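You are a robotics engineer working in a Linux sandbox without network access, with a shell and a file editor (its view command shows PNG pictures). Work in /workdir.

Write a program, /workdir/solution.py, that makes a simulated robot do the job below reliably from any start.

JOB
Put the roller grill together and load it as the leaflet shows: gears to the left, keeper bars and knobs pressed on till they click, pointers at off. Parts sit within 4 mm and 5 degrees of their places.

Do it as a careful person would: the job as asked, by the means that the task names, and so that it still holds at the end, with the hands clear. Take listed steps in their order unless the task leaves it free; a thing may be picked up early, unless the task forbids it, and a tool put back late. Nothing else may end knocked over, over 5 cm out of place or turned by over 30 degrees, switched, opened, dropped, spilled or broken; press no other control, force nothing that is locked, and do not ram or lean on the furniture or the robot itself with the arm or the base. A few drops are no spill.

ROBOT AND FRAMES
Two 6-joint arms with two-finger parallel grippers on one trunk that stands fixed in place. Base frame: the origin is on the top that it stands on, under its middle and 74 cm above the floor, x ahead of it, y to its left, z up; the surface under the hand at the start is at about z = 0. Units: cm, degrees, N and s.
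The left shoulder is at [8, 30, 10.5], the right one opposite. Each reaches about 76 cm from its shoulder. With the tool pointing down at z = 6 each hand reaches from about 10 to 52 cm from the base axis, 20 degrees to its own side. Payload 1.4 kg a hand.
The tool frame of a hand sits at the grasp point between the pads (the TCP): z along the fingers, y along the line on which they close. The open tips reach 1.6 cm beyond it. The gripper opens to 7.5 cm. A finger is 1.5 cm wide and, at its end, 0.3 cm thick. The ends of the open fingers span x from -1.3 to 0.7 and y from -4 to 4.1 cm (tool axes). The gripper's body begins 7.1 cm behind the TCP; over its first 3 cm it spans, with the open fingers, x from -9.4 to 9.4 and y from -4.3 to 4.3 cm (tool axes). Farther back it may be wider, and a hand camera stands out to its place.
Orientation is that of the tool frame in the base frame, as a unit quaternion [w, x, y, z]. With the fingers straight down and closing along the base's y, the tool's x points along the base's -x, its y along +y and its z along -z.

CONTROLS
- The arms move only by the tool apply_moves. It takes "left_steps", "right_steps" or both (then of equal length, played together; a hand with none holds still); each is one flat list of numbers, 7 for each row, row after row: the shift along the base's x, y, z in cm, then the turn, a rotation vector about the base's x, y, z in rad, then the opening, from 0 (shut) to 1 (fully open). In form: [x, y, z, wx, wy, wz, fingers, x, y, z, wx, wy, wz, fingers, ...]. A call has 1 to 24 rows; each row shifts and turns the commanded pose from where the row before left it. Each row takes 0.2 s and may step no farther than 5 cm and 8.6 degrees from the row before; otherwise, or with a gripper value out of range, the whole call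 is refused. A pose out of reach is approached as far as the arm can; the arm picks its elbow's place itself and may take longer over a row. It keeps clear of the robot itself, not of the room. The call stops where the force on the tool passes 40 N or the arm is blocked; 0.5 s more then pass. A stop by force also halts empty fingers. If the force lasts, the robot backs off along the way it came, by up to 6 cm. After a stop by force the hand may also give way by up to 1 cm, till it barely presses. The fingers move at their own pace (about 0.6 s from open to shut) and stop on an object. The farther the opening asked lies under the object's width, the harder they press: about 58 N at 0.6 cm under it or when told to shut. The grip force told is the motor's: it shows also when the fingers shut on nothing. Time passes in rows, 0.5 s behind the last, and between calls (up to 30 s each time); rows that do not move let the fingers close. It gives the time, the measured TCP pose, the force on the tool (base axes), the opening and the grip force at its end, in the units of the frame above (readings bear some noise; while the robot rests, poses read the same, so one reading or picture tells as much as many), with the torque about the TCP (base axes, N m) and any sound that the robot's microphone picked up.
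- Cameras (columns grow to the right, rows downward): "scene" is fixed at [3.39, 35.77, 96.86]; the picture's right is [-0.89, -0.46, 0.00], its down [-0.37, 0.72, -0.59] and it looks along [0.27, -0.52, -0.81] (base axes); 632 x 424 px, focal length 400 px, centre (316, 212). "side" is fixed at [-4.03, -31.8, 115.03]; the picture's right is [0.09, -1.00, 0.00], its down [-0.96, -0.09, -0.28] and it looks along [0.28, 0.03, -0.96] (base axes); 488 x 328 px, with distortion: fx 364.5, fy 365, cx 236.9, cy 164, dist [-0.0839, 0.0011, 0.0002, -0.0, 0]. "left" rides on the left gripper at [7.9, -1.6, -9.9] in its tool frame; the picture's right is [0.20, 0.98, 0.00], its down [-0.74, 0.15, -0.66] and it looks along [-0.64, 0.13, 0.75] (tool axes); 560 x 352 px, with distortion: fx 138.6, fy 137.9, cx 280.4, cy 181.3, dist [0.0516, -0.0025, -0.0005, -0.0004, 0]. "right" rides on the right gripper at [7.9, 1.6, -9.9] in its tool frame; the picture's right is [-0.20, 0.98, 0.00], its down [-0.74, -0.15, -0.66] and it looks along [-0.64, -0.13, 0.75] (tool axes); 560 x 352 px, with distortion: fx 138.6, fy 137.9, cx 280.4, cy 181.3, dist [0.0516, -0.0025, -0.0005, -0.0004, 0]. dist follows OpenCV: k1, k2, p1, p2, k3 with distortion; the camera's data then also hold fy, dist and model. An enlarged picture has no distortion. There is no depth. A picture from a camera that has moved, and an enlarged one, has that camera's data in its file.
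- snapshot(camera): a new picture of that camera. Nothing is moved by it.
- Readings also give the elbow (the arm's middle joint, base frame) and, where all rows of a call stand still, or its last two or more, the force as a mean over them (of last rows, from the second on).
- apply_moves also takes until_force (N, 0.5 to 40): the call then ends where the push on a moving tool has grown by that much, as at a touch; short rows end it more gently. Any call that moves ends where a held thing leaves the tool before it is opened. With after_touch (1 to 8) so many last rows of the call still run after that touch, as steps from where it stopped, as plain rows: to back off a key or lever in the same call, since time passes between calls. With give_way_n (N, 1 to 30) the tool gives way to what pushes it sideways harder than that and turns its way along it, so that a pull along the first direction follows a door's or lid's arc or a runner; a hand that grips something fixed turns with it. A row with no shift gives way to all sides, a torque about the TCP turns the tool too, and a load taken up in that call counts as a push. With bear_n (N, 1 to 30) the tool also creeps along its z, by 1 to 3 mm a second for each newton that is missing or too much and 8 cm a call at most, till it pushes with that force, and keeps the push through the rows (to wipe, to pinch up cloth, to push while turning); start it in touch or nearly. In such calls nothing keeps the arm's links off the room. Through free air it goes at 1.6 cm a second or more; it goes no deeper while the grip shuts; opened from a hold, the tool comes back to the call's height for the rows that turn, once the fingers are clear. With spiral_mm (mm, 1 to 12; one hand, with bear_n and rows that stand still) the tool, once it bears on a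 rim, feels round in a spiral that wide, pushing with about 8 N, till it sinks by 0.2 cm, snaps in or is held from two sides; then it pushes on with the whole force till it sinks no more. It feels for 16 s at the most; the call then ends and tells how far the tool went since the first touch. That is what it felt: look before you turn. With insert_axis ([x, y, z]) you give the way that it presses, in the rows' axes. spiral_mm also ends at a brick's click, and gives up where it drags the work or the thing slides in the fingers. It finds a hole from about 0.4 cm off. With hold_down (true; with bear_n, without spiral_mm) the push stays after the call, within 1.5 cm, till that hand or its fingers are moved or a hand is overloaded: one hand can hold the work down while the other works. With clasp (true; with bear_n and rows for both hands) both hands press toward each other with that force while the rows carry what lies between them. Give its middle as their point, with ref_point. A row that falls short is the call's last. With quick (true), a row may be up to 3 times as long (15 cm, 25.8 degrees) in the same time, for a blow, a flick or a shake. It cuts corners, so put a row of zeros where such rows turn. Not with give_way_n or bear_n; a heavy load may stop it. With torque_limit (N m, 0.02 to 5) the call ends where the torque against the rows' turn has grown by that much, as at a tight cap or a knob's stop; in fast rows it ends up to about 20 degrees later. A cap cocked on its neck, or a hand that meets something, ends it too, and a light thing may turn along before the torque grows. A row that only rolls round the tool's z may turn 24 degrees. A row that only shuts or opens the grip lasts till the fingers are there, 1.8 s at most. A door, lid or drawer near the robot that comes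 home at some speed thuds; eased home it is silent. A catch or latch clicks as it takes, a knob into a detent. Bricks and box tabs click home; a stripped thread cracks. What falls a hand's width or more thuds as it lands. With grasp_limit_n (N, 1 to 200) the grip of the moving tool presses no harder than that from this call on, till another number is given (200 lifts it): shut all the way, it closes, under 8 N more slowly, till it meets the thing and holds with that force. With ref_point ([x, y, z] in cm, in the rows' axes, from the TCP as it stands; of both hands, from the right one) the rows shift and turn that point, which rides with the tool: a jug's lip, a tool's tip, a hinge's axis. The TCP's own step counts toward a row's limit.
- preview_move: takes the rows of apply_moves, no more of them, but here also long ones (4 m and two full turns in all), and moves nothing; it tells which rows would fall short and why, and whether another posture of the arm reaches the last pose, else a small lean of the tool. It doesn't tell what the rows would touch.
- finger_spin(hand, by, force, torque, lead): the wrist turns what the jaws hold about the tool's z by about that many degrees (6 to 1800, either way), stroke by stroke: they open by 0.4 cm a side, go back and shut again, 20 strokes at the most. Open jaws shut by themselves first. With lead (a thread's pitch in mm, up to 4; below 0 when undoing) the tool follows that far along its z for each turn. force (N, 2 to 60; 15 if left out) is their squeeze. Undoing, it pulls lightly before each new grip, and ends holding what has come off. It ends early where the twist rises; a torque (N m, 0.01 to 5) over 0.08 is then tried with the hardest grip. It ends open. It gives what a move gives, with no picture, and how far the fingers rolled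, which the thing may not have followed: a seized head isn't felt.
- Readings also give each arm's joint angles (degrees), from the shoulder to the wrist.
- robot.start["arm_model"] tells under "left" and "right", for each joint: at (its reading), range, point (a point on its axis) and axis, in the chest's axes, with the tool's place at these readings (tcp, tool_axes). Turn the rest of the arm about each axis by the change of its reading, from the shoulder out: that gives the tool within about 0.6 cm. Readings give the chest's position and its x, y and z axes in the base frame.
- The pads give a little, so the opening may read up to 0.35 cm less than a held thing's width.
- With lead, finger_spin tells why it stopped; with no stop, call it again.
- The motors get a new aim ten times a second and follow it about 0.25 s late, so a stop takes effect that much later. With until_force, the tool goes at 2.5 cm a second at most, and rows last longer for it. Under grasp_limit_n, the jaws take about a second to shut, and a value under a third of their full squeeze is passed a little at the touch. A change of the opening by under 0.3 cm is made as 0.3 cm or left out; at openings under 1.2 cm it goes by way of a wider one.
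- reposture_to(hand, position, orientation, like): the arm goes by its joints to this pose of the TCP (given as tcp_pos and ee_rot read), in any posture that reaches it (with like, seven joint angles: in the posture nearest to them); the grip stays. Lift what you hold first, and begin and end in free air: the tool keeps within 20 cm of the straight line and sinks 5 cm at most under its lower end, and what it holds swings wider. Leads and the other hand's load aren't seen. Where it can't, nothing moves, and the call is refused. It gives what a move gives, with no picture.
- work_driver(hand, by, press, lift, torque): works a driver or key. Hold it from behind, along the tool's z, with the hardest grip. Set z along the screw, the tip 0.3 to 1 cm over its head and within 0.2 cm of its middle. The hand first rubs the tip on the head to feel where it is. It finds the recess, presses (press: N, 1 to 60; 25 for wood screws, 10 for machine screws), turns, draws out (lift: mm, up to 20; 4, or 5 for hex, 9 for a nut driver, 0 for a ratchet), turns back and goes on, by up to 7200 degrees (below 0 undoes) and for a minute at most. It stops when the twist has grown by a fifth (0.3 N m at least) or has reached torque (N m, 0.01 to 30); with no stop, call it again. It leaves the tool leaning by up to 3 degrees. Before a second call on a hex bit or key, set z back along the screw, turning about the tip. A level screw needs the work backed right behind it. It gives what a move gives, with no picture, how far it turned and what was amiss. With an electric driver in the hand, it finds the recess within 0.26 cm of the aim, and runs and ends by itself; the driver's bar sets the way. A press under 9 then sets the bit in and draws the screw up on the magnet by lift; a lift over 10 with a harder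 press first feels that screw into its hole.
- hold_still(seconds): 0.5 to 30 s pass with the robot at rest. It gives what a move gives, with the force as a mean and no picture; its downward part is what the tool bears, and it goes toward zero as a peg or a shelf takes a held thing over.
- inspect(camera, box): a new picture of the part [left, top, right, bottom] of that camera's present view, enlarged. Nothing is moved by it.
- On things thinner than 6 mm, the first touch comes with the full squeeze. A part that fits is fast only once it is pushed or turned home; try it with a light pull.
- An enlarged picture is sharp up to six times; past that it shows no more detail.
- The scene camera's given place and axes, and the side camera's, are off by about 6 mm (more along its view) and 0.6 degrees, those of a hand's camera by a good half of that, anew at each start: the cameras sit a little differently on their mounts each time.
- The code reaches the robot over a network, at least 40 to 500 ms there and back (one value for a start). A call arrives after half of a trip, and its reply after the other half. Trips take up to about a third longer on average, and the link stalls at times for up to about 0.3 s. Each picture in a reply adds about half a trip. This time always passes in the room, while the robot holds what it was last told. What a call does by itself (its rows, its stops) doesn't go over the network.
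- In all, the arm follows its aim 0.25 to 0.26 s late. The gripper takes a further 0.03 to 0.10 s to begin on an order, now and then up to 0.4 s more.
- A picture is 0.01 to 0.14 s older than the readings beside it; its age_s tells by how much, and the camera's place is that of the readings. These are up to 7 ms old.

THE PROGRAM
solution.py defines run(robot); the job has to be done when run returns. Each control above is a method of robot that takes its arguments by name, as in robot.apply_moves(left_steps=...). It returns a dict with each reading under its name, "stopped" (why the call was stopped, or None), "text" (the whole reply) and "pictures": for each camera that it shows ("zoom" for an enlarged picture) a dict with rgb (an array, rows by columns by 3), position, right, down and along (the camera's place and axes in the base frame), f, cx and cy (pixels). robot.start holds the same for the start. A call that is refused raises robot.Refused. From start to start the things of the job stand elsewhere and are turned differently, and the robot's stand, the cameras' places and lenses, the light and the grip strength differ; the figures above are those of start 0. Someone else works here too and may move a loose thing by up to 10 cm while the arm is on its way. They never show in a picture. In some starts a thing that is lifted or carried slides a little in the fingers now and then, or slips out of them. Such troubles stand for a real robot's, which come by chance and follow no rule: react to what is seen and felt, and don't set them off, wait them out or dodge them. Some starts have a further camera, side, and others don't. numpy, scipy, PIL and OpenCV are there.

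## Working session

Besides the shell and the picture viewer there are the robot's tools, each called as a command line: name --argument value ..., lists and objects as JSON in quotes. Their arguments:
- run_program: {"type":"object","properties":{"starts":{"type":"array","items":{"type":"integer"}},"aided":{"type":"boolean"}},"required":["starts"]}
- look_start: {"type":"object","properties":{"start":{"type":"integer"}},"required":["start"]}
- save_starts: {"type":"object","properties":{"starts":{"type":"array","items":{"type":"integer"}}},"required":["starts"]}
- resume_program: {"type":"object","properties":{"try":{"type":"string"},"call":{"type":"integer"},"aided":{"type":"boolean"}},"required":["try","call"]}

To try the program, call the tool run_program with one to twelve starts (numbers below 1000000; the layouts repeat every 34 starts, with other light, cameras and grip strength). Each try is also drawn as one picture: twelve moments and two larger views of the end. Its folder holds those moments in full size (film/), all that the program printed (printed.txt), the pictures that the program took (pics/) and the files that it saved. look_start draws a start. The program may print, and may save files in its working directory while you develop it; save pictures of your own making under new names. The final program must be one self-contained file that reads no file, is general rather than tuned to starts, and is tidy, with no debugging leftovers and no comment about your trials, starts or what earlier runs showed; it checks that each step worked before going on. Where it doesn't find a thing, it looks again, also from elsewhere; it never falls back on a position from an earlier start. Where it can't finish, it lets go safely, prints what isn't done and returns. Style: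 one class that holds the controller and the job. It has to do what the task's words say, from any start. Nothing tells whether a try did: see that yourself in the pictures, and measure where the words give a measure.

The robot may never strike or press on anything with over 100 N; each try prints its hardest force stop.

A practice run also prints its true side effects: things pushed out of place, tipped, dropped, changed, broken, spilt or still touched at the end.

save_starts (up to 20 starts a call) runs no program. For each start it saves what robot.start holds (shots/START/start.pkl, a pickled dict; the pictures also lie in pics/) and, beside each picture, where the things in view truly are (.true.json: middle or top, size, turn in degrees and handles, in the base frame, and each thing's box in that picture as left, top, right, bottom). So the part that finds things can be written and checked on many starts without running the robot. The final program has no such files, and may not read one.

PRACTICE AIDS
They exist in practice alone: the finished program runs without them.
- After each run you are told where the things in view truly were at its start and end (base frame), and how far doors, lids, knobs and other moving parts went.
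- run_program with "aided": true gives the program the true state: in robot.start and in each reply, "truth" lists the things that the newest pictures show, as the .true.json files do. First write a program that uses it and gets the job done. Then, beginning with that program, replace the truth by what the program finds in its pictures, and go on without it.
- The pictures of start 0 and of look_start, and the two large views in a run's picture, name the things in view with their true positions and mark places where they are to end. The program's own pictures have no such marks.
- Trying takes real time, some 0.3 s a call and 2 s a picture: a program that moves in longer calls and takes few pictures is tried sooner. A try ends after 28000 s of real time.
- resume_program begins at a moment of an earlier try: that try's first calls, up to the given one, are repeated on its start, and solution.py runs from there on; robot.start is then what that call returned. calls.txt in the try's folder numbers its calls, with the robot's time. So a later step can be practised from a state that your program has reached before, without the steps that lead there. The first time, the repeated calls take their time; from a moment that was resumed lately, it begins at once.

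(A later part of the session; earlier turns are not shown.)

```bash
cd /workdir && cat src/a_head.py src/b_shapes.py src/c_vision.py
```

```text
"""Puts the roller grill together and loads it: pan, rollers, keeper bars, knobs, bratwursts.

Lengths are in cm, angles in radians, and poses are 4 x 4 matrices (or stacks of them).
The grill's frame has x to its right, y to its back and z up, with the origin under its middle.
"""
import contextlib
import functools
import itertools
import re
from types import SimpleNamespace as Record

import cv2
import numpy as np
from scipy import ndimage
from scipy.linalg import block_diag
from scipy.spatial import ConvexHull
from scipy.spatial.transform import Rotation

# ---------------------------------------------------------------- geometry

X, Y, Z = np.eye(3)
DEGREE = np.pi / 180


def length(vectors):
    return np.linalg.norm(vectors, axis=-1)


def unit(vectors):
    return vectors / np.maximum(length(vectors), 1e-9)[..., None]


def turn(vectors):
    """The rotation matrices of rotation vectors."""
    vectors = np.asarray(vectors, float)
    share = length(vectors)[..., None, None] / np.pi
    cross = vectors[..., [[0, 2, 1], [2, 0, 0], [1, 0, 0]]] * [[0, -1, 1], [1, 0, -1], [-1, 1, 0]]
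    return np.eye(3) + np.sinc(share) * cross + np.sinc(share / 2) ** 2 / 2 * (cross @ cross)


def frame(positions, matrices):
    result = np.zeros(np.broadcast_shapes(np.shape(positions)[:-1], np.shape(matrices)[:-2]) + (4, 4))
    result[..., :3, :3], result[..., :3, 3], result[..., 3, 3] = matrices, positions, 1
    return result


def pose(positions=(0, 0, 0), vectors=(0, 0, 0)):
    return frame(positions, turn(vectors))


def spins(axis, angles):
    return pose(vectors=np.multiply.outer(angles, axis))


def inverse(poses):
    return frame(-(poses[..., None, :3, 3] @ poses[..., :3, :3])[..., 0, :], np.swapaxes(poses[..., :3, :3], -1, -2))


def carry(poses, points):
    moved = np.atleast_2d(points) @ np.swapaxes(poses[..., :3, :3], -1, -2) + poses[..., None, :3, 3]
    return moved if np.ndim(points) > 1 else moved[..., 0, :]


def twist(poses):
    """Position and rotation vector of poses, as six numbers each."""
    return np.concatenate([poses[..., :3, 3], Rotation.from_matrix(poses[..., :3, :3]).as_rotvec()], axis=-1)


def untwist(numbers):
    return pose(numbers[..., :3], numbers[..., 3:])


def heading(poses):
    return np.arctan2(poses[..., 1, 0], poses[..., 0, 0])


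def box(xs, ys, zs):
    return np.array(list(itertools.product(xs, ys, zs)), float)


def lathe(profile, axis=2, at=(0, 0, 0), sides=24):
    """Points of a body of revolution; the profile lists (place along the axis, radius)."""
    angles = (np.arange(sides) + 0.5) * 2 * np.pi / sides
    points = [(radius * np.cos(a), radius * np.sin(a), along) for along, radius in profile for a in angles]
    return np.roll(points, axis + 1, axis=1) + at


def rounded(xs, ys, zs, radius):
    """Points of a box with rounded edges."""
    ball = unit(np.array([d for d in itertools.product((-1, -0.41, 0, 0.41, 1), repeat=3) if max(map(abs, d)) == 1]))
    corners = box(*[(low + radius, high - radius) for low, high in (xs, ys, zs)])
    return (corners[:, None] + radius * ball).reshape(-1, 3)


def make_shape(solids, spacing=0.3):
    """A union of convex solids, each given as (points, tone): its faces and samples along its edges.

    The tone says how the solid's colour differs from what lies around it.
    """
    planes, rows, balls = [], [], []
    for points, tone in solids:
        hull = ConvexHull(points)
        planes.append(np.unique(hull.equations.round(4), axis=0))
        middle = (points.min(0) + points.max(0)) / 2
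        balls.append(np.r_[middle, length(points - middle).max()])
        for face, corner in itertools.product(range(len(hull.simplices)), range(3)):
            other = hull.neighbors[face, corner]
            first, second = hull.equations[[face, other], :3]
            if other < face or first @ second > 0.9995:
                continue
            a, b = points[np.delete(hull.simplices[face], corner)]
            count = int(length(b - a) / spacing) + 1
            rows += [np.hstack([a + (b - a) * (k + 0.5) / count, (b - a) / count, first, second, tone]) for k in range(count)]
    points, steps, first, second, tones = np.split(np.array(rows), 5, axis=1)
    return Record(planes=planes, balls=np.array(balls), points=points, steps=steps, first=first, second=second, tones=tones,
                  corners=box(*zip(points.min(0), points.max(0))))


def hidden(shape, eye, points, grow=-0.03):
    """Which points the shape hides from the eye; all in the shape's frame."""
    rays = points - eye
    centres = shape.balls[:, :3] - eye
    along = np.clip(unit(rays) @ centres.T, 0, length(rays)[:, None])
    passes = length(centres) ** 2 - 2 * along * (unit(rays) @ centres.T) + along ** 2 < (shape.balls[:, 3] + max(grow, 0)) ** 2
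    result = np.zeros(len(points), bool)
    for index in np.flatnonzero(passes.any(0)):
        planes, near = shape.planes[index], np.flatnonzero(passes[:, index] & ~result)
        outside = planes[:, :3] @ eye + planes[:, 3] - grow
        slope = rays[near] @ planes[:, :3].T
        crossing = -outside / np.where(np.abs(slope) < 1e-9, 1e-9, slope)
        enters = np.where(slope <= -1e-9, crossing, 0).max(1, initial=0)
        leaves = np.where(slope > -1e-9, crossing, 1).min(1, initial=1)
        result[near] = enters < leaves
    return result


def joined(shape, riders):
    """A shape with other shapes on it, each given as (shape, pose)."""
    parts = [(shape, np.eye(4)), *riders]
    turned = {name: np.vstack([getattr(part, name) @ place[:3, :3].T for part, place in parts]) for name in ("steps", "first", "second")}
    return Record(planes=[faces @ inverse(place) for part, place in parts for faces in part.planes],
                  balls=np.vstack([np.c_[carry(place, part.balls[:, :3]), part.balls[:, 3]] for part, place in parts]),
                  points=np.vstack([carry(place, part.points) for part, place in parts]),
                  tones=np.vstack([part.tones for part, _ in parts]), corners=shape.corners, **turned)


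def block(xs, ys, zs, radius=0.0):
    """A box with a rounded skin of this thickness, as an obstacle: its middle, half sizes and skin."""
    return np.r_[np.mean([xs, ys, zs], axis=1), np.ptp([xs, ys, zs], axis=1) / 2, radius]


def around(blocks):
    """The smallest block that holds all of these."""
    middles, halves = np.array(blocks)[:, :3], np.array(blocks)[:, 3:6] + np.array(blocks)[:, 6:]
    return block(*zip((middles - halves).min(0), (middles + halves).max(0)))


def distance(points, blocks):
    """How far points lie outside the nearest of these blocks; negative inside."""
    result = np.inf
    for item in blocks:
        a, b, c = (np.abs(points[..., k] - item[k]) - item[3 + k] for k in range(3))
        outside = np.sqrt(np.maximum(a, 0) ** 2 + np.maximum(b, 0) ** 2 + np.maximum(c, 0) ** 2)
        result = np.minimum(result, outside + np.minimum(np.maximum(np.maximum(a, b), c), 0) - item[6])
    return result


def beads(points, radius=0.0):
    """Balls of one radius at these points, which stand for a moving body in clearance checks."""
    return np.c_[points, np.full(len(points), radius)]


# ---------------------------------------------------------------- the things of the job

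BRIGHT, DARK, ANY = (0.58, 0.58, 0.58), (-0.58, -0.58, -0.58), (0, 0, 0)
REDDISH, WOODEN = (0.9, -0.45, -0.45), (0.8, 0.1, -0.9)
FLOOR, WALL_TOP, PANEL_TOP, SLOT_FLOOR, PITCH, BAY_MIDDLE = 1.2, 10.0, 10.05, 7.36, 3.6, 3.8
WALLS = (-6.5, 14.1)
FULL_WIDTH = 7.5
SHAFTS = ((-11.0, 5.4), (-11.0, -4.2))


def grill_solids():
    solids = [(box((-14.8, 14.8), (-10.5, 10.5), (0.55, FLOOR)), ANY),
              (rounded((-14.8, -7.2), (-10.5, 10.5), (FLOOR, PANEL_TOP), 0.45), REDDISH),
              (box((-5.8, 13.4), (9.85, 10.5), (FLOOR, 4.95)), ANY)]
    for middle in WALLS:
        xs = (middle - 0.69, middle + 0.69)
        solids.append((box(xs, (-10.5, 10.5), (FLOOR, SLOT_FLOOR)), ANY))
        for k in range(-3, 3):
            foot = np.clip((k * PITCH + 0.45, (k + 1) * PITCH - 0.45), -10.3, 10.3)
            outer = np.abs(foot) > 10
            foot = np.where(outer, np.sign(foot) * 10.5, foot)
            top = np.where(outer, foot, foot + (0.28, -0.28))
            solids.append((np.vstack([box(xs, foot, (SLOT_FLOOR, WALL_TOP - 0.38)), box(xs, top, (WALL_TOP,))]), ANY))
        solids += [(lathe([(WALL_TOP, 0.3), (10.67, 0.3), (10.92, 0.18)], at=(middle, y, 0), sides=16), ANY) for y in (-9.3, 9.3)]
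    for x, y in SHAFTS:
        solids.append((lathe([(PANEL_TOP, 0.28), (11.08, 0.28)], at=(x, y, 0), sides=16), np.negative(REDDISH)))
        tick = box((1.88, 2.37), (-0.06, 0.06), (-0.001, 0.001))
        solids += [(carry(pose((x, y, PANEL_TOP), -Z * (k + 2) * np.pi / 4), tick), (0, 0.7, 0.7)) for k in range(7)]
    return solids


def pan_solids():
    corner = lathe([(-1.2, 0.5), (-1.08, 0.73), (-0.8, 0.9), (0.78, 0.9)])
    body = (box((-8.27, 8.27), (-7.7, 9.5), [0])[:, None] + corner).reshape(-1, 3)
    return [(body, ANY), (rounded((-2.2, 2.2), (-10.4, -8.6), (-1.15, 1.22), 0.3), DARK)]


def roller_solids():
    return [(lathe([(-8.6, 1.31), (9.15, 1.31), (9.3, 1.16)], 0), ANY), (lathe([(-9.3, 1.52), (-8.6, 1.52)], 0), DARK),
            (lathe([(-10.8, 0.34), (-9.3, 0.34)], 0, sides=16), ANY), (lathe([(9.3, 0.34), (10.8, 0.34)], 0, sides=16), ANY)]


def keeper_solids():
    holes = [lathe([(z - 0.001, 0.44), (z + 0.001, 0.44)], at=(0, y, 0), sides=16) for y in (-9.3, 9.3) for z in (-0.69, 0.69)]
    return [(points, DARK) for points in [box((-0.8, 0.8), (-10.5, 10.5), (-0.69, 0.69))] + holes]


def knob_solids():
    return [(lathe([(-1, 1.57), (0, 1.57), (0.78, 1.53), (0.92, 1.47), (0.98, 1.33)]), DARK),
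            (box((-0.125, 0.125), (-1.36, -0.17), (0.98, 0.99)), BRIGHT),
            (box((-0.125, 0.125), (-1.62, -1.4), (-0.84, 0.76)), BRIGHT)]


def bratwurst_solids():
    caps = [(end * (5.6 + 1.1 * np.sin(a)), 1.07 * np.cos(a)) for end in (-1, 1) for a in np.radians([0, 20, 40, 60, 80])]
    return [(lathe(caps, 0), REDDISH)]


def finger_solids(width):
    """The two blades of a gripper that is open by this width, in its tool frame."""
    tip = box((-0.8, 0.7), (0.03, 0.28), (1.45,))
    neck = box((-2.4, 0.7), (0.04, 0.54), (-0.6,))
    root = box((-6.5, 0.7), (0.36, 2.46), (-5.35,))
    return [((np.vstack(piece) + Y * width / 2) * (1, side, 1), DARK) for side in (-1, 1) for piece in ((tip, neck), (neck, root))]


def gripper_solids(width):
    body = [box((-9.4, 0.8), (-width / 2 - 2.7, width / 2 + 2.7), (-7.3, -5.35)), box((-9.4, 0.4), (-5.2, 5.2), (-10, -7.3)),
            lathe([(-22, 3), (-10, 3)], at=(-4.4, 0, 0), sides=8)]
    return finger_solids(width) + [(points, DARK) for points in body]


def along(axis, half, count):
    return np.linspace(-half, half, count)[:, None] * axis


def make_grasps(centre, yaws, pitches, offsets, sink):
    """Ways to hold a thing near a point, each as (tool pose in its frame, cost).

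    The fingers close along y turned by a yaw and lean about that line by a pitch. Their tips reach sink below
    the centre. The offsets, each with its cost, move the grasp towards the hand camera's side.
    """
    grasps = []
    for yaw, pitch, (offset, cost) in itertools.product(np.radians(yaws), np.radians(pitches), offsets):
        tips = carry(spins(Y, np.pi - pitch), [(-0.8, 0, 1.5), (0.7, 0, 1.5), (-0.05, 0, 1.5)])
        shift = (-offset - tips[2, 0] / 2, 0, -sink - tips[:, 2].min())
        grasps.append((pose(centre, yaw * Z) @ pose(shift, (np.pi - pitch) * Y), cost + (pitch / 0.7) ** 2))
    return grasps


def pan_wall_grasps():
    walls = (((-9.05, 0.9, 0), 90), ((9.05, 0.9, 0), 90), ((0, 10.3, 0), 0))
    return [grasp for centre, yaw in walls
            for grasp in make_grasps(centre, (yaw, yaw + 180), (-15, 0, 15, 30), [(0, 2), (4, 3), (-4, 3)], 0.55)]


def make_kind(name, solids, spacing, blocks, grasps=(), makeshifts=(), **more):
    """A kind of thing. Beside its shape, its grasps and the blocks that stand for it as an obstacle, it has:

    makeshifts: further grasps, which serve only to move it about on the table;
    height, raised, lean: how high its middle lies over the table, how much higher on a stand, and how unevenly;
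    flips, round: the turns that leave it the same, and whether any turn about its x axis does;
    turns: the turns that are hard to tell apart from afar; sure: the score of a fit that shows it for sure;
    balls: what stands for it in a hand;
    width, gap, play: how wide it is between the fingers, and how much wider they open to take it and to let it go;
    seats, stops: its places in the grill, and the offsets from them at which it is lined up on the way in;
    drop: how far over its seat it is let go; clicks: whether it is pressed home; slack: how far off its seat it may end.
    """
    usual = dict(height=0.0, raised=0.0, lean=0.01, flips=spins(Z, [0]), turns=spins(Z, [0]), round=False, sure=0.73,
                 squeeze=200, gap=1.5, play=1.0, seats=[None], drop=0.0, clicks=False, slack=0.45)
    every = [*grasps, *makeshifts]
    return Record(name=name, shape=make_shape(solids, spacing), blocks=blocks, grasps=np.array([tool for tool, _ in every]),
                  costs=np.array([cost for _, cost in every]), barred=np.repeat([0, np.inf], [len(grasps), len(makeshifts)]),
                  **{**usual, **more})


PITCHES = (-30, -20, -10, 0, 8, 16, 24, 32, 39, 45)
BOTH_WAYS = spins(Z, [0, np.pi])
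GRILL = make_kind(
    "grill", grill_solids(), 0.4,
    [block((-14.8, 14.8), (-10.5, 10.5), (0, FLOOR)), block((-14.8, -5.8), (-10.5, 10.5), (0, WALL_TOP)),
     block((13.4, 14.8), (-10.5, 10.5), (0, WALL_TOP)), block((-5.8, 13.4), (9.85, 10.5), (0, 5)),
     *[block((x, x), (y, y), (WALL_TOP, 10.8), 0.3) for x, y in (*SHAFTS, *itertools.product(WALLS, (-9.3, 9.3)))]])
LEAFLET = make_kind(
    "leaflet", [(box((-21.2, 21.2), (0, 0.1), (0, 30)), BRIGHT)], 1.0,
    [block((-21.2, 21.2), (-0.3, 0.6), (0, 30)), block((-12, 12), (0, 16), (0, 30))])
REST = make_kind(
    "roller rest", [(box((-7.5, 7.5), (-12, 12), (-0.35, 0.35)), WOODEN)], 0.4,
    [block((-7.5, 7.5), (-12, 12), (-0.35, 0.35)), *[block((x - 0.7, x + 0.7), (-11.8, 11.8), (0, 2.45)) for x in (-6, 6)]],
    height=0.35, flips=BOTH_WAYS)
BOARD = make_kind(
    "sausage board", [(box((-6, 6), (-9, 9), (-0.3, 0.3)), BRIGHT)], 0.4,
    [block((-6, 6), (-9, 9), (-0.3, 0.3)), *[block((x - 0.5, x + 0.5), (-9, 9), (0, 1.9)) for x in (-4, 4)]],
    height=0.3, flips=BOTH_WAYS)
PAN = make_kind(
    "drip pan", pan_solids(), 0.4, [block((-9.15, 9.15), (-8.6, 10.4), (-1.2, 0.8)), block((-2.2, 2.2), (-10.4, -8.6), (-1.2, 1.2))],
    make_grasps((0, -9.43, 0), (0, 180), (-10, -5, 0, 5, 10, 20, 30, 40), [(0, 0), (1.2, 0.2), (-1.2, 0.2)], 0.6),
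    pan_wall_grasps(), height=1.2, width=2.0, play=1.6, drop=0.3, slack=0.3,
    balls=beads(np.vstack([box(np.linspace(-8.2, 8.2, 5), np.linspace(-7.6, 9.4, 5), [-0.2]), [(0, -9.5, 0)]]), 0.95),
    seats=pose([(BAY_MIDDLE, -0.87, FLOOR + 1.2)]), stops=[(0, -1.2, 9), (0, -1.2, 4.5), (0, -1.2, 0.7), (0, 0, 0.15)])
ROLLER = make_kind(
    "roller", roller_solids(), 0.3, [block((-8.2, 8.4), (0, 0), (0, 0), 1.31)],
    make_grasps((0, 0, 0), (0, 180), PITCHES, [(2, 0), (3.5, 0.6), (0, 1.5)], 0.85),
    height=1.4, raised=1.3, turns=BOTH_WAYS, round=True, sure=0.69, width=2.6, play=0.6,
    balls=np.vstack([beads(along(X, 7.9, 9), 1.31), beads(along(X, 10.5, 2), 0.35)]),
    seats=pose([(BAY_MIDDLE, k * PITCH, 7.7) for k in (2, 1, 0, -1, -2)]), stops=[(0, 0, 4.15)])
KEEPER = make_kind(
    "keeper bar", keeper_solids(), 0.3, [block((-0.8, 0.8), (-10.5, 10.5), (-0.7, 0.7))],
    make_grasps((0, 0, 0), (90, -90), PITCHES, [(2, 0), (4, 0.8), (0, 1.5)], 0.35), height=0.7, flips=BOTH_WAYS, width=1.6, clicks=True,
    balls=beads(along(Y, 9.9, 13), 0.7), seats=pose([(x, 0, WALL_TOP + 0.7) for x in WALLS]), stops=[(0, 0, 1.35)])
KNOB = make_kind(
    "knob", knob_solids(), 0.15, [block((0, 0), (0, 0), (-0.6, -0.4), 1.57)],
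    make_grasps((0, 0, 0), range(0, 360, 15), PITCHES[2:], [(0, 0)], 0.5),
    [(tool @ spins(X, roll * DEGREE), cost) for roll in (-20, -10, 10, 20)
     for tool, cost in make_grasps((0, 0, 0), range(0, 360, 15), PITCHES[-2:], [(0, 4)], 0.4)],
    height=1.0, turns=spins(Z, np.radians(range(0, 360, 20))), width=3.1, clicks=True,
    balls=beads(box((-0.4, 0.4), (-0.4, 0.4), [0]), 1.0), seats=pose([(x, y, PANEL_TOP + 1) for x, y in SHAFTS]), stops=[(0, 0, 1.5)])
BRATWURST = make_kind(
    "bratwurst", bratwurst_solids(), 0.3, [block((-5.6, 5.6), (0, 0), (0, 0), 1.1)],
    make_grasps((0, 0, 0), (0, 180), PITCHES, [(0, 0), (1.5, 0.8), (-1.5, 1), (3, 4), (-3, 4)], 0.55),
    height=1.1, raised=1.0, lean=0.05, flips=BOTH_WAYS, round=True, squeeze=4, width=2.2, gap=0.9, play=0.8, drop=0.35, slack=0.3,
    balls=beads(along(X, 5.6, 7), 1.1), seats=pose([(BAY_MIDDLE, k * PITCH, 9.3) for k in (1.5, 0.5, -0.5, -1.5)]), stops=[(0, 0, 1)])
PARTS = [PAN, ROLLER, KEEPER, KNOB, BRATWURST]
STANDS = [REST, BOARD]
FINGERS = make_kind("fingers", finger_solids(FULL_WIDTH), 0.3, [])
FEET = [block((2, 10), (y - 10, y + 10), (0, 2)) for y in (-30, 30)]
ROOM = [block((75, 99), (-200, 200), (0, 200)), block((-3, -3), (0, 0), (0, 60), 6)]


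def make_thing(kind, place, score=1.0):
    """A thing in the room, with the score of its latest sighting. Once it is in the grill, seat is its pose there."""
    return Record(kind=kind, pose=place, score=score, seat=None)


def overlap(first, second):
    """Whether two things would fill the same space."""
    if any(thing.kind.name in (REST.name, BOARD.name) for thing in (first, second)):
        return False
    return any(distance(carry(inverse(a.pose) @ b.pose, b.kind.balls[:, :3]), a.kind.blocks).min() < 0.6
               for a, b in ((first, second), (second, first)))


def offset(kind, place, goal):
    """The shift and the turn by which a thing misses a goal, as far as they make a difference."""
    return min((twist(inverse(goal) @ place @ flip) * (1, 1, 1, not kind.round, 1, 1) for flip in kind.flips),
               key=lambda numbers: abs(numbers[5]))


def levelled(kind, place):
    """The pose without a round thing's idle turn about its own axis, or without a flat thing's slight, unreal tilt."""
    if kind.round:
        side = unit(np.cross(Z, place[:3, 0]))
        return frame(place[:3, 3], np.c_[place[:3, 0], side, np.cross(place[:3, 0], side)])
    return pose(place[:3, 3], heading(place) * Z) if place[2, 2] > np.cos(4 * DEGREE) else place


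def alike(kind):
    """The turns that leave a thing looking the same."""
    return (kind.flips[:, None] @ spins(X, np.radians(range(-60, 61, 10) if kind.round else [0]))).reshape(-1, 4, 4)


# ---------------------------------------------------------------- fitting shapes to pictures

SECTOR = 15 * DEGREE


def camera_pose(picture):
    axes = np.transpose([picture["right"], picture["down"], picture["along"]])
    return frame(picture["position"], Rotation.from_matrix(axes).as_matrix())


def make_view(picture, eye):
    """An undistorted picture that was taken from the pose eye."""
    return Record(eye=eye, f=picture["f"], centre=np.array([picture["cx"], picture["cy"]]) - 0.5,
                  colours=picture["rgb"].astype(np.float32) + 25, screens=[])


def project(view, points):
    """The pixels of points in the camera's frame."""
    return view.centre + view.f * points[..., :2] / np.maximum(points[..., 2:], 1e-3)


def sample(image, pixels):
    pixels = pixels.astype(np.float32)
    return cv2.remap(image, pixels[..., 0], pixels[..., 1], cv2.INTER_LINEAR, borderMode=cv2.BORDER_REPLICATE)


def spread(shift, tilt, rise=None, swing=None):
    """The covariance of a pose with these standard deviations; along and about z they may differ."""
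    return np.diag([shift, shift, shift if rise is None else rise, tilt, tilt, tilt if swing is None else swing]) ** 2


def spread_from(source, doubt):
    """The covariance that a doubt about the frame source amounts to in its parent frame."""
    lever = np.cross(np.eye(3), source[:3, 3]) @ source[:3, :3]
    passing = np.block([[source[:3, :3], lever], [np.zeros((3, 3)), source[:3, :3]]])
    return passing @ doubt @ passing.T


def in_sight(view, points, screens):
    """Which of these points lie in the picture and behind none of the screens (shape, pose, growth)."""
    local = carry(inverse(view.eye), points)
    pixels = project(view, local)
    result = (local[:, 2] > 1.5) & (pixels > 3).all(1) & (pixels < np.subtract(view.colours.shape[1::-1], 4)).all(1)
    for shape, place, grow in screens:
        back = inverse(place)
        result[result] = ~hidden(shape, carry(back, view.eye[:3, 3]), carry(back, points[result]), grow)
    return result


def outline(shape, eye, most):
    """Up to so many of the shape's edge samples that show from an eye in its frame.

    Edges of a rare direction or tone tell the most, so they get more weight.
    """
    rays = eye - shape.points
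    first, second = (rays * shape.first).sum(1) > 0, (rays * shape.second).sum(1) > 0
    rim = first != second
    chosen = np.flatnonzero(rim | (first & second & ((shape.first * shape.second).sum(1) < 0.75)))
    stride = int(len(chosen) / most) + 1
    chosen = chosen[::stride]
    chosen = chosen[~hidden(shape, eye, shape.points[chosen])]
    steps, tones = shape.steps[chosen] * stride, shape.tones[chosen] * rim[chosen, None]
    groups = np.abs(steps).argmax(1) + 3 * tones.any(1)
    return Record(points=shape.points[chosen], steps=steps, tones=tones, outward=shape.first[chosen] + shape.second[chosen],
                  rarity=(np.bincount(groups, length(steps))[groups] + 2) ** -0.5)


def seen_outline(view, shape, place, screens, most):
    """The part of a shape's outline that the view shows, with its share of the whole."""
    line = outline(shape, carry(inverse(place), view.eye[:3, 3]), most)
    shown = in_sight(view, carry(place, line.points), [*view.screens, *screens])
    return Record(share=shown.sum() / max(len(shown), 1), **{name: values[shown] for name, values in vars(line).items()})


def find_edges(view, line, place, blur):
    """The picture's edges across each sample of an outline, and how a small move of the shape shifts the samples."""
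    local = inverse(view.eye) @ place
    points = carry(local, line.points)
    pixels = project(view, points)
    along = 10 * (project(view, carry(local, line.points + line.steps / 10)) - pixels)
    across = unit(along) @ [[0, 1], [-1, 0]]
    across[((project(view, carry(local, line.points + line.outward / 50)) - pixels) * across).sum(1) < 0] *= -1
    stride = max(1, blur / 3)
    offsets = stride * np.arange(-int(3 * blur / stride) - 3, int(3 * blur / stride) + 4)
    image = cv2.GaussianBlur(view.colours, (0, 0), 0.7 * stride)
    aside = unit(along) * np.clip(length(along) / 3, 0.5, 2.5)[:, None]
    profiles = sum(sample(image, (pixels + k * aside)[:, None] + across[:, None] * offsets[:, None]) for k in (-1, 0, 1))
    change = (profiles[:, :-2] - profiles[:, 2:]) / ndimage.uniform_filter1d(profiles.mean(2), 7, axis=1)[:, 1:-1, None]
    strength = np.where(line.tones.any(1)[:, None], np.maximum((change * line.tones[:, None]).sum(2), 0), length(change))
    before, here, after = strength[:, :-2], strength[:, 1:-1], strength[:, 2:]
    peaks = (here > before) & (here >= after)
    pull = (view.f / points[:, 2:] * np.c_[across, -(across * points[:, :2]).sum(1) / points[:, 2]]) @ local[:3, :3]
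    return Record(offsets=offsets[2:-2] + peaks * stride / 2 * (before - after) / np.minimum(before - 2 * here + after, -1e-9),
                  weights=peaks * here ** 2 / (here ** 2 + 0.08 ** 2) * (0.3 + 0.7 * here / (here.max(1, keepdims=True) + 1e-9)),
                  sizes=np.minimum(length(along) / 4 / stride, 1), slopes=np.c_[pull, np.cross(line.points, pull)])


def fit(view, shape, guess, doubt, screens=(), start=None):
    """Moves a shape from a guessed pose, which has this covariance, until its outline lies on the picture's edges.

    The score is the share of the visible outline that has found an edge.
    """
    place, prior = guess if start is None else start, np.linalg.inv(doubt)
    lever = length(shape.corners).max() / 2
    slack = np.sqrt(np.diag(doubt)[:3].max() + lever ** 2 * np.diag(doubt)[3:].max())
    blur = np.clip(view.f * slack / length(guess[:3, 3] - view.eye[:3, 3]), 2, 20)
    blurs = np.geomspace(blur, 1, int(2 * np.log(blur)) + 2)
    for count, blur in enumerate(blurs):
        if count == 0 or count == len(blurs) - 2:
            line = seen_outline(view, shape, place, screens, 400 if blur > 2 else 1500)
        if len(line.points) < 10:
            return Record(pose=guess, doubt=doubt, score=0.0, share=0.0)
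        edges = find_edges(view, line, place, blur)
        strayed, step = twist(inverse(guess) @ place), np.zeros(6)
        for _ in range(6):
            near = edges.weights * np.exp(-0.5 * ((edges.offsets - (edges.slopes @ step)[:, None]) / blur) ** 2)
            found = near.sum(1) / (near.sum(1) + 0.15)
            trusted = edges.slopes.T * found * edges.sizes / (2 * blur) ** 2
            knowledge = trusted @ edges.slopes + prior
            step = np.linalg.solve(knowledge, trusted @ ((near * edges.offsets).sum(1) / (near.sum(1) + 1e-9)) - prior @ strayed)
        place = place @ untwist(step)
    return Record(pose=place, doubt=np.linalg.inv(knowledge), score=np.average(found, weights=edges.sizes * line.rarity), share=line.share)


def edge_maps(view, middle, span, scale):
    """The view laid onto the level plane around a point, as a function that gives its edges of a tone and direction."""
    steps = (np.arange(int(span * scale) + 1) - span * scale / 2) / scale
    points = middle + np.dstack([*np.meshgrid(steps, steps), np.zeros((len(steps),) * 2)])
    pixels = project(view, carry(inverse(view.eye), points))
    blur = 0.5 * view.f / length(middle - view.eye[:3, 3]) / scale
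    image = sample(cv2.GaussianBlur(view.colours, (0, 0), blur), pixels)
    shown = in_sight(view, points[::3, ::3].reshape(-1, 3), view.screens).reshape(points[::3, ::3].shape[:2])
    shown = cv2.resize(shown.astype(np.float32), image.shape[:2])
    slopes = [cv2.Sobel(image, -1, *order) / 4 / cv2.blur(image.mean(2), (5, 5))[..., None] for order in ((1, 0), (0, 1))]
    total = length(slopes[0]) ** 2 + length(slopes[1]) ** 2 + 1e-9

    @functools.cache
    def edges(tone, direction):
        change = -np.cos(direction * SECTOR) * slopes[0] - np.sin(direction * SECTOR) * slopes[1]
        strength = np.maximum(change @ tone, 0) if any(tone) else length(change)
        result = shown * strength ** 2 / (strength ** 2 + 0.12 ** 2) * (length(change) ** 2 / total) ** 4
        return cv2.GaussianBlur(cv2.dilate(result.astype(np.float32), np.ones((3, 3))), (0, 0), 0.8)

    return edges


def propose(view, kind, middle, reach):
    """Level poses at a point's height and near it, the likeliest first, at which the view has edges like a thing's outline."""
    size, top = length(kind.shape.corners[:, :2]).max(), kind.shape.corners[:, 2].max()
    scale, level, eye = min(4, 40 / size), middle + max(top - 1.5, 0) * Z, view.eye[:3, 3]
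    border, side = int((size + 3) * scale), int(2 * reach * scale)
    edges = edge_maps(view, level, (side + 2 * border) / scale, scale)
    yaws = np.linspace(0, 2 * np.pi / len(kind.flips), int(10 * size / len(kind.flips)), endpoint=False)
    scores = np.zeros((len(yaws), side, side), np.float32)
    for score, place in zip(scores, pose(middle, yaws[:, None] * Z)):
        line = outline(kind.shape, carry(inverse(place), eye), 70 * max(top, 2))
        rays = carry(place, np.array([line.points, line.points + line.steps, line.points + line.outward / 50])) - eye
        here, onward, outward = (eye + rays * (level[2] - eye[2]) / rays[..., 2:] - level) @ (1, 1j, 0)
        across = 1j * (onward - here) * np.sign(((outward - here) / (onward - here)).imag)
        weights = abs(across) * line.rarity * (line.points[:, 2] > top - 3.1) * (abs(here) * scale < border)
        for index in np.flatnonzero(weights):
            column, row = round(border + here[index].real * scale), round(border + here[index].imag * scale)
            direction = round(np.angle(across[index]) / SECTOR) % round(2 * np.pi / SECTOR)
            score += weights[index] / weights.sum() * edges(tuple(line.tones[index]), direction)[row:row + side, column:column + side]
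    window = (len(yaws) // 3, int(3 * scale), int(3 * scale))
    peaks = np.argwhere((scores > 0.22) & (scores == ndimage.maximum_filter(scores, window, mode=("wrap", "nearest", "nearest"))))
    peaks = peaks[np.argsort(-scores[tuple(peaks.T)])]
    return pose(middle + (peaks[:, ::-1] - side / 2) * (1, 1, 0) / scale, yaws[peaks[:, :1]] * Z)


def spot_grill(view):
    """The two rough poses of the grill that go with the biggest red patch over the table, its control box."""
    xs, ys = np.meshgrid(np.arange(8, 62, 0.5), np.arange(-50, 50, 0.5))
    points = np.dstack([xs, ys, np.full(xs.shape, 8.5)])
    colours = np.log(sample(view.colours, project(view, carry(inverse(view.eye), points))))
    shown = in_sight(view, points.reshape(-1, 3), []).reshape(xs.shape)
    red, green, blue = np.moveaxis(colours - np.median(colours[shown], axis=0), -1, 0)
    patches = ndimage.label(ndimage.binary_opening(shown & (red - green > 0.25) & (red - green > 2.5 * (green - blue)), iterations=2))[0]
    sizes = np.bincount(patches.ravel(), patches.ravel() > 0)
    if sizes.max() < 250:
        return []
    centre, sides, angle = cv2.minAreaRect(points[patches == sizes.argmax(), :2].astype(np.float32))
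    return [pose((*centre, 0), np.radians(angle + 90 * (sides[0] > sides[1]) + flip) * Z) @ pose(11 * X) for flip in (0, 180)]
```

```bash
cd /workdir && cat src/d_arm.py src/e_move.py
```

```text
# ---------------------------------------------------------------- the arms

JOINTS = [0, 1, 3, 4, 5, 6]
STRAIGHT_AHEAD = np.array([0, 0, 90, 0, 90, 0]) * DEGREE
FRICTION = np.array([0.45, 1.3, 1.0, 1.2, 1.2, 0.9]) * DEGREE
STIFFNESS = np.array([80, 80, 80, 10, 10, 10])
FINGER_BEADS = 48
ARM_DOUBT = spread(0.07, 0.003)
VIEW_DOUBT = spread(0.2, 0.006)
ARM_ERRORS = np.r_[np.array([1, 0.7, 0.7, 3, 2, 2]) * DEGREE, 0.3, 0.3, 0.4, [0.4 * DEGREE] * 3, 1, 1, 0.2]
GRIP_DOUBT = np.diag([0.4, 0.12, 0.3, 0.015, 0.05, 0.02]) ** 2


def make_arm(start, name):
    """An arm's model, with its angles counted from the posture that holds the hand straight ahead."""
    model = start["arm_model"][name]
    chest = frame(start["chest position"], np.transpose(start["chest axes"]))
    tool = chest @ frame(model["tcp"], Rotation.from_matrix(np.transpose(model["tool_axes"])).as_matrix())
    arm = Record(name=name, points=carry(chest, model["point"])[JOINTS], offsets=np.zeros(6), shift=np.zeros(3),
                 axes=unit(np.array(model["axis"])[JOINTS] @ chest[:3, :3].T))
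    moves = links(arm, STRAIGHT_AHEAD - np.radians(model["at"])[JOINTS])
    arm.points = np.array([carry(move, point) for move, point in zip(moves, arm.points)])
    arm.signs = np.sign([(move[:3, :3] @ axis).sum() for move, axis in zip(moves, arm.axes)])
    arm.axes = np.array([Z, Y, Y, Y, Z, X])
    arm.tool = moves[5] @ tool
    arm.wrist = np.r_[arm.points[4, :2], arm.points[5, 2]]
    arm.limits = np.sort((np.radians(model["range"])[JOINTS] - STRAIGHT_AHEAD[:, None]) * arm.signs[:, None]).T
    arm.limits[0, 2] = -62 * DEGREE
    arm.parked = np.array([np.sign(arm.points[0, 1]) * 35, -15, 5, 65, 0, 0]) * DEGREE
    arm.mount = arm.given_mount = inverse(tool) @ camera_pose(start["pictures"][name])
    arm.lags = np.array([-FRICTION, FRICTION])
    arm.opening, arm.load, arm.views = FULL_WIDTH, None, []
    return arm


def links(arm, angles):
    """How each of the six links has moved at these joint angles."""
    turns = turn(angles[..., None] * arm.axes)
    hinges = frame(arm.points - (turns @ arm.points[..., None])[..., 0], turns)
    hinges[..., 0, :3, 3] += arm.shift
    return list(itertools.accumulate(np.moveaxis(hinges, -3, 0), np.matmul))


def tool_at(arm, angles):
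    return links(arm, angles)[5] @ arm.tool


def angles_for(arm, tools):
    """The joint angles for tool poses, and how far they keep from the joints' ends (negative: out of reach)."""
    moves = tools @ inverse(arm.tool)
    wrist = carry(moves, arm.wrist) - arm.points[0] - arm.shift
    swing = np.arctan2(wrist[..., 1], wrist[..., 0])
    rest = turn(-swing[..., None] * Z) @ moves[..., :3, :3]
    pitch = np.arctan2(-rest[..., 2, 0], rest[..., 0, 0])
    shoulder, upper, fore, hand = np.diff(np.vstack([arm.points[:4], arm.wrist]), axis=0) @ (1, 0, -1j)
    span = length(wrist[..., :2]) - 1j * wrist[..., 2] - shoulder - hand * np.exp(1j * pitch)
    cosine = (abs(span) ** 2 - abs(upper) ** 2 - abs(fore) ** 2) / (2 * abs(upper * fore))
    elbow = np.arccos(np.clip(cosine, -1, 1)) - np.angle(fore / upper)
    lean = np.angle(span / (upper + fore * np.exp(1j * elbow)))
    angles = np.stack([swing, lean, elbow, pitch - lean - elbow, np.arcsin(np.clip(rest[..., 1, 0], -1, 1)),
                       np.arctan2(-rest[..., 1, 2], rest[..., 1, 1])], axis=-1)
    return angles, room(arm, angles)


def room(arm, angles):
    readings = angles - arm.offsets
    return np.minimum(readings - arm.limits[0], arm.limits[1] - readings).min(-1)


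def hand_beads(arm, width):
    """The fingers, the gripper's body and its camera as balls in the tool frame."""
    levels = [(1.45, -0.8, 0.28, 3), (0.8, -1.3, 0.36, 3), (0.1, -1.85, 0.45, 3), (-0.6, -2.4, 0.54, 3),
              (-1.7, -3.35, 1.0, 4), (-2.9, -4.4, 1.47, 4), (-4.1, -5.4, 1.95, 4)]
    blade = np.vstack([box(np.linspace(back, 0.7, count), [width / 2 + thick], [z]) for z, back, thick, count in levels])
    body = [box(np.linspace(-8.2, -0.4, 4), np.linspace(-half, half, 4), [z]) for half, z in ((width / 2 + 1.5, -6.5), (4, -8.6))]
    camera = carry(arm.mount, -1.8 * Z)
    return np.vstack([beads(blade), beads(blade * (1, -1, 1)), beads(np.vstack(body), 1.3), beads([camera], 2.6),
                      beads(np.linspace(camera, (-4.4, 0, -13), 5)[1:-1], 1.2), beads([(-4.4, 0, -13)], 3.6)])


def link_beads(arm, moves):
    """Upper arm, forearm and wrist as balls, for links that have moved like this."""
    upper, fore = np.linspace(*arm.points[1:3], 6)[1:], np.linspace(*arm.points[2:4], 6)[1:]
    return np.concatenate([carry(moves[1], upper), carry(moves[2], fore), carry(moves[3], [arm.wrist, arm.wrist + 6.5 * Z])], axis=-2), 4.5


def arm_blocks(arm):
    """An arm as an obstacle: its foot, its upper arm and the rest, each as (link, blocks)."""
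    foot, shoulder, elbow, wrist = arm.points[:4]
    return [(0, [block(*np.transpose([foot - 6 * Z, foot + 4 * Z]), 5.9)]), (1, [block(*np.transpose([shoulder, elbow]), 5.3)]),
            (2, [block(*np.transpose([elbow, wrist]), 4.5)]),
            (5, [block(*np.transpose([arm.wrist + (0, -5, -12), arm.wrist + (17, 5, 4)]), 2)])]


def backed_off(tools, rise, upright=False):
    """Tool poses that are raised by so much: upright, or else drawn up and a little back in the plane of the fingers."""
    return pose(rise * (Z if upright else unit(Z - tools[..., 2:3, 1] * tools[..., :3, 1] - 0.6 * tools[..., :3, 2]))) @ tools


def leaned_back(arm, angles, rise):
    """The joint angles after the shoulder alone has raised the hand by so much."""
    return angles - np.eye(6)[1] * rise / max(length(tool_at(arm, angles)[:2, 3] - arm.points[0, :2]), 20)


def rows_through(arm, aims):
    """The rows of apply_moves that lead an arm's command on through these joint readings."""
    tools = tool_at(arm, np.vstack([arm.aim, aims]))
    return np.c_[np.diff(tools[:, :3, 3], axis=0), twist(tools[1:] @ inverse(tools[:-1]))[:, 3:], np.full(len(aims), arm.opening / FULL_WIDTH)]


def eased(rows):
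    """Shares of a way that begin and end gently, where the longest step is about 1 / rows of it."""
    count = int(1.5 * rows) + 2
    return (1 - np.cos(np.arange(1, count + 1) * np.pi / count)) / 2


# ---------------------------------------------------------------- the controller and the job

LIFT = 3.5
RELAY_COST = 5
HOPELESS = 60
Setback = RuntimeError


def require(condition, trouble):
    if not condition:
        raise Setback(trouble)


class GrillBuilder:
    """Moves the arms, keeps track of what the hand cameras have seen, and does the job."""

    def __init__(self, robot):
        self.robot = robot
        self.random = np.random.default_rng(0)
        self.arms = [make_arm(robot.start, name) for name in ("left", "right")]
        self.grill = make_thing(GRILL, pose(35 * X))
        self.table, self.focus = block((-6, 74), (-40, 40), (-50, 50)), 35 * X
        self.things, self.tried, self.latched, self.trouble = [], [], False, None
        self.state, self.state_doubt = np.zeros(33), np.diag(np.r_[ARM_ERRORS, ARM_ERRORS, 0, 0, 0]) ** 2
        self.unseen = [block((17, 75), (-200, 200), (0, 11.5)), block((47, 75), (-200, 200), (0, 18)), block((55, 75), (-200, 200), (0, 28))]
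        self.note(robot.start)
        for arm in self.arms:
            arm.aim = arm.angles.copy()

    def attempt(self, step, *arguments):
        """Runs a step and tells whether it worked."""
        try:
            step(*arguments)
        except Setback as trouble:
            self.trouble = trouble
            return False
        return True

    def other(self, arm):
        return self.arms[arm is self.arms[0]]

    def forget(self, thing):
        self.things = [other for other in self.things if other is not thing]

    def loose(self, *kinds):
        return [thing for thing in self.things if thing.seat is None and any(thing.kind is kind for kind in kinds)]

    def seated(self, *kinds):
        return [thing for thing in self.things if thing.seat is not None and any(thing.kind is kind for kind in kinds)]

    # ------------------------------------------------------------ moving

    def note(self, reply):
        self.reply = reply
        for sound in re.findall("snap|click|pop", " ".join(re.findall("^heard.*", reply["text"], re.MULTILINE))):
            self.latched = sound != "pop"
        for arm in self.arms:
            arm.readings = arm.signs * (np.radians(reply[f"{arm.name}_joint angles"])[JOINTS] - STRAIGHT_AHEAD)
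            arm.angles = arm.readings + arm.offsets
            arm.hand = tool_at(arm, arm.angles)
            arm.width = reply[f"{arm.name}_width"]
            if arm.load:
                arm.load.pose = arm.hand @ arm.load.grip

    def send(self, arm, aims, **options):
        """Commands these joint readings one after the other; false if the robot stopped on the way."""
        dense = []
        for first, last in itertools.pairwise([arm.aim, *aims]):
            step = twist(inverse(tool_at(arm, first)) @ tool_at(arm, last))
            dense += list(np.linspace(first, last, int(max(length(step[:3]) / 4.3, length(step[3:]) / 0.135)) + 2)[1:])
        for part in np.array_split(dense, (len(dense) + 23) // 24):
            self.note(self.robot.apply_moves(**{f"{arm.name}_steps": rows_through(arm, part).ravel().tolist()}, **options))
            stopped, short = self.reply["stopped"], "out of reach" in self.reply["text"]
            arm.aim = arm.readings if stopped or short else part[-1]
            if short:
                self.settle(arm)
            if stopped or short:
                break
        if arm.load and ("left the tool" in str(stopped) or arm.width < arm.load.width - 0.7):
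            thing, arm.load = arm.load, None
            self.forget(thing)
            raise Setback(f"the {thing.kind.name} slipped out of the fingers")
        return not (stopped or short)

    def settle(self, arm):
        """Makes the pose that the arm has reached its commanded one."""
        place = {name: self.reply[f"{arm.name}_{key}"] for name, key in (("position", "tcp_pos"), ("orientation", "ee_rot"), ("like", "joint angles"))}
        with contextlib.suppress(self.robot.Refused):
            self.note(self.robot.reposture_to(hand=arm.name, **{name: list(map(float, value)) for name, value in place.items()}))

    def drive(self, arm, path):
        """Leads the joints through these angles, aiming past each by the lag that its friction causes."""
        aims, reached, ways = [arm.aim], arm.angles, np.zeros(6)
        for angles in path:
            moving = np.abs(angles - reached) > 0.07 * DEGREE
            ways = np.where(moving, np.sign(angles - reached), ways)
            reached = np.where(moving, angles, reached)
            aim = np.clip(angles - arm.offsets + np.where(ways > 0, arm.lags[1], arm.lags[0]), *arm.limits)
            aims.append(np.where(moving, aim, aims[-1]))
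        require(self.send(arm, aims[1:]), f"the {arm.name} arm met something")
        for lags, way in zip(arm.lags, (-1, 1)):
            seen = way * np.clip(way * (arm.aim - arm.readings), -0.5 * FRICTION, 3 * FRICTION)
            lags += 0.8 * (ways == way) * (seen - lags)

    def miss(self, arm, angles):
        """How far the hand is from where these angles would put it."""
        return length(twist(inverse(arm.hand) @ tool_at(arm, angles)) * (1, 1, 1, 8, 8, 8))

    def slide(self, arm, tool, pace):
        """Moves the hand straight to a pose, by at most pace cm in a row."""
        way = twist(inverse(arm.hand) @ tool)
        path, spare = angles_for(arm, arm.hand @ untwist(eased(length(way * (1, 1, 1, 15, 15, 15)) / pace)[:, None] * way))
        require(spare.min() > -3 * DEGREE, f"the {arm.name} arm is at the end of its reach")
        self.drive(arm, path)

    def lift(self, arm, rise):
        """Raises the hand in a straight line as far as it reaches, and for the rest by the shoulder alone."""
        rises = rise * eased(rise / 0.9)
        path, spare = angles_for(arm, backed_off(arm.hand, rises[:, None], bool(arm.load)))
        count = np.cumprod(spare > 0).sum()
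        start, risen = (path[count - 1], rises[count - 1]) if count else (arm.angles, 0)
        self.drive(arm, [*path[:count], *(leaned_back(arm, start, height - risen) for height in rises[count:])])

    def steer(self, arm, grip, goal, tolerance, tries):
        """Brings a frame that rides with the hand to a pose whose z is the way in.

        Small misses are made up by shoulder and wrist alone, which place the hand more finely than the other joints.
        """
        def misses(angles):
            return twist(inverse(goal) @ tool_at(arm, angles) @ grip) * (1, 1, 0.6, 3, 3, 10)

        fine = np.eye(6)[[1, 3, 4, 5]]
        for _ in range(tries):
            miss = misses(arm.angles)
            if length(miss) < tolerance:
                break
            slopes = (misses(arm.angles + 1e-4 * fine) - miss) / 1e-4
            angles = arm.angles - np.linalg.lstsq(slopes.T, miss, rcond=None)[0] @ fine
            if length(misses(angles)) < 0.7 * tolerance and np.abs(angles - arm.angles).max() < 3 * DEGREE and room(arm, angles) > 0:
                self.drive(arm, np.linspace(arm.angles, angles, 3)[1:])
            else:
                self.slide(arm, goal @ inverse(grip), 0.7)

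    def bear(self, arm, point, force):
        """Pushes straight down through a point with about this force, by the give of the joints; false if it is stopped."""
        rise = carry(tool_at(arm, arm.angles + 1e-4 * np.eye(6)) @ inverse(arm.hand), point)[:, 2] - point[2]
        gives = -force * rise / 1e-4 / 100 / STIFFNESS
        return self.send(arm, np.linspace(arm.aim, arm.readings + gives + FRICTION * np.tanh(gives / FRICTION), 6)[1:])

    def set_fingers(self, arm, opening, force=200):
        arm.opening = min(opening, FULL_WIDTH)
        self.send(arm, [arm.aim], grasp_limit_n=force)

    def clearance(self, arm, angles, opening, load=None, ignored=None, floor=0.0, planned=False):
        """For stacked joint angles: where the beads of hand, load and arm are, and how far from any obstacle.

        For a move that is only planned, the other arm counts as parked.
        """
        balls = hand_beads(arm, opening)
        if load:
            balls = np.vstack([balls, np.c_[carry(load.grip, load.kind.balls[:, :3]), load.kind.balls[:, 3]]])
        moves, as_read = links(arm, angles), links(arm, angles - arm.offsets)
        points, radii = carry(moves[5] @ arm.tool, balls[:, :3]), balls[:, 3]
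        own = np.min([distance(carry(inverse(as_read[link]) @ as_read[5] @ arm.tool, balls[:, :3]), blocks)
                      for link, blocks in arm_blocks(arm)[:2]], axis=0)
        limbs, radius = link_beads(arm, moves)
        points = np.concatenate([points, limbs], axis=-2)
        gaps = points[..., 2] - floor
        gaps[..., :len(radii)] = np.minimum(gaps[..., :len(radii)], own)
        other = self.other(arm)
        obstacles = [(np.eye(4), ROOM + self.unseen)]
        obstacles += [(links(other, other.parked if planned else other.angles)[link], np.add(blocks, 1.5 * np.eye(7)[6]))
                      for link, blocks in arm_blocks(other)]
        obstacles += [(thing.pose, thing.kind.blocks) for thing in self.things if thing is not load and thing is not ignored]
        for place, blocks in obstacles:
            local = carry(inverse(place), points.reshape(-1, 3)).reshape(points.shape)
            near = distance(local, [around(blocks)]) < 8
            gaps[near] = np.minimum(gaps[near], distance(local[near], blocks))
        return points, gaps - np.r_[radii, np.full(limbs.shape[-2], radius)]

    def routes(self, arm, goal, margin):
        """Curves of joint angles to the goal that keep off all obstacles, the more direct ones first."""
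        shares = np.r_[0, eased(22)]
        weights = np.c_[(1 - shares) ** 3, 3 * shares * (1 - shares) ** 2, 3 * shares ** 2 * (1 - shares), shares ** 3]
        for scatter in (0, 0.1, 0.2, 0.3, 0.3, 0.45, 0.45, 0.6, 0.6, 0.9, 0.9, 1.2, 1.2):
            knots = np.tile(np.linspace(arm.angles, goal, 4), (20 if scatter else 1, 1, 1))
            knots[:, 1:3] += scatter * self.random.normal((0, -0.7, -0.2, 0.3, 0, 0), (0.4, 0.6, 0.6, 0.7, 0.4, 0.6), (len(knots), 2, 6))
            knots[:, 1:3] = np.clip(knots[:, 1:3], *(arm.limits + arm.offsets + [[4 * DEGREE], [-4 * DEGREE]]))
            curves = weights @ knots
            points, gaps = self.clearance(arm, curves, arm.opening, arm.load)
            leaving, nearing = (gaps[:, [end]] - 0.3 + 0.25 * length(points - points[:, [end]]) for end in (0, -1))
            clear = (gaps > np.minimum(margin, np.minimum(leaving, nearing))).all((1, 2))
            if clear.any():
                yield curves[np.where(clear, length(np.diff(points, axis=1)).sum((1, 2)), np.inf).argmin()]

    def allowed(self, arm, curve):
        """Whether the robot would follow a curve of joint angles to its end."""
        rows = rows_through(arm, np.clip(curve[2::2] - arm.offsets, *arm.limits))
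        try:
            return "fall short" not in self.robot.preview_move(**{f"{arm.name}_steps": rows.ravel().tolist()})["text"]
        except self.robot.Refused:
            return False

    def travel(self, arm, goals):
        """Takes the arm to the first of these postures to which there is a free way."""
        curves = (curve for margin in (3, 1.2) for goal in goals for curve in itertools.islice(self.routes(arm, goal, margin), 3))
        curve = next((curve for curve in curves if self.allowed(arm, curve)), None)
        require(curve is not None, f"there is no free way for the {arm.name} arm")
        tools = tool_at(arm, curve)
        steps = twist(inverse(tools[:-1]) @ tools[1:])
        rows = np.r_[0, np.cumsum(np.maximum(length(steps[:, :3]) / 4, length(steps[:, 3:]) / 0.125) + 1e-6)]
        legs = int(rows[-1] / 14) + 1
        for leg in range(legs):
            marks = (leg + eased(rows[-1] / legs)) * rows[-1] / legs
            self.drive(arm, np.transpose([np.interp(marks, rows, angles) for angles in curve.T]))
        for _ in range(2):
            if self.miss(arm, curve[-1]) > 0.8:
                self.drive(arm, curve[-1:])

    def park(self, arm):
        """Folds an arm up, turned away from the other one."""
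        if self.miss(arm, arm.parked) > 4:
            self.travel(arm, [arm.parked])

    def hover(self, arm, tool):
        """Takes the hand to a pose a little above this one."""
        self.park(self.other(arm))
        angles, spare = angles_for(arm, pose(np.outer((4, 0, 1), Z)) @ tool)
        goals = np.array([angles[0], leaned_back(arm, angles[1], 4), angles[2]])[spare > 0]
        self.travel(arm, goals[self.clearance(arm, goals, arm.opening, arm.load)[1].min(1) > 0])
```

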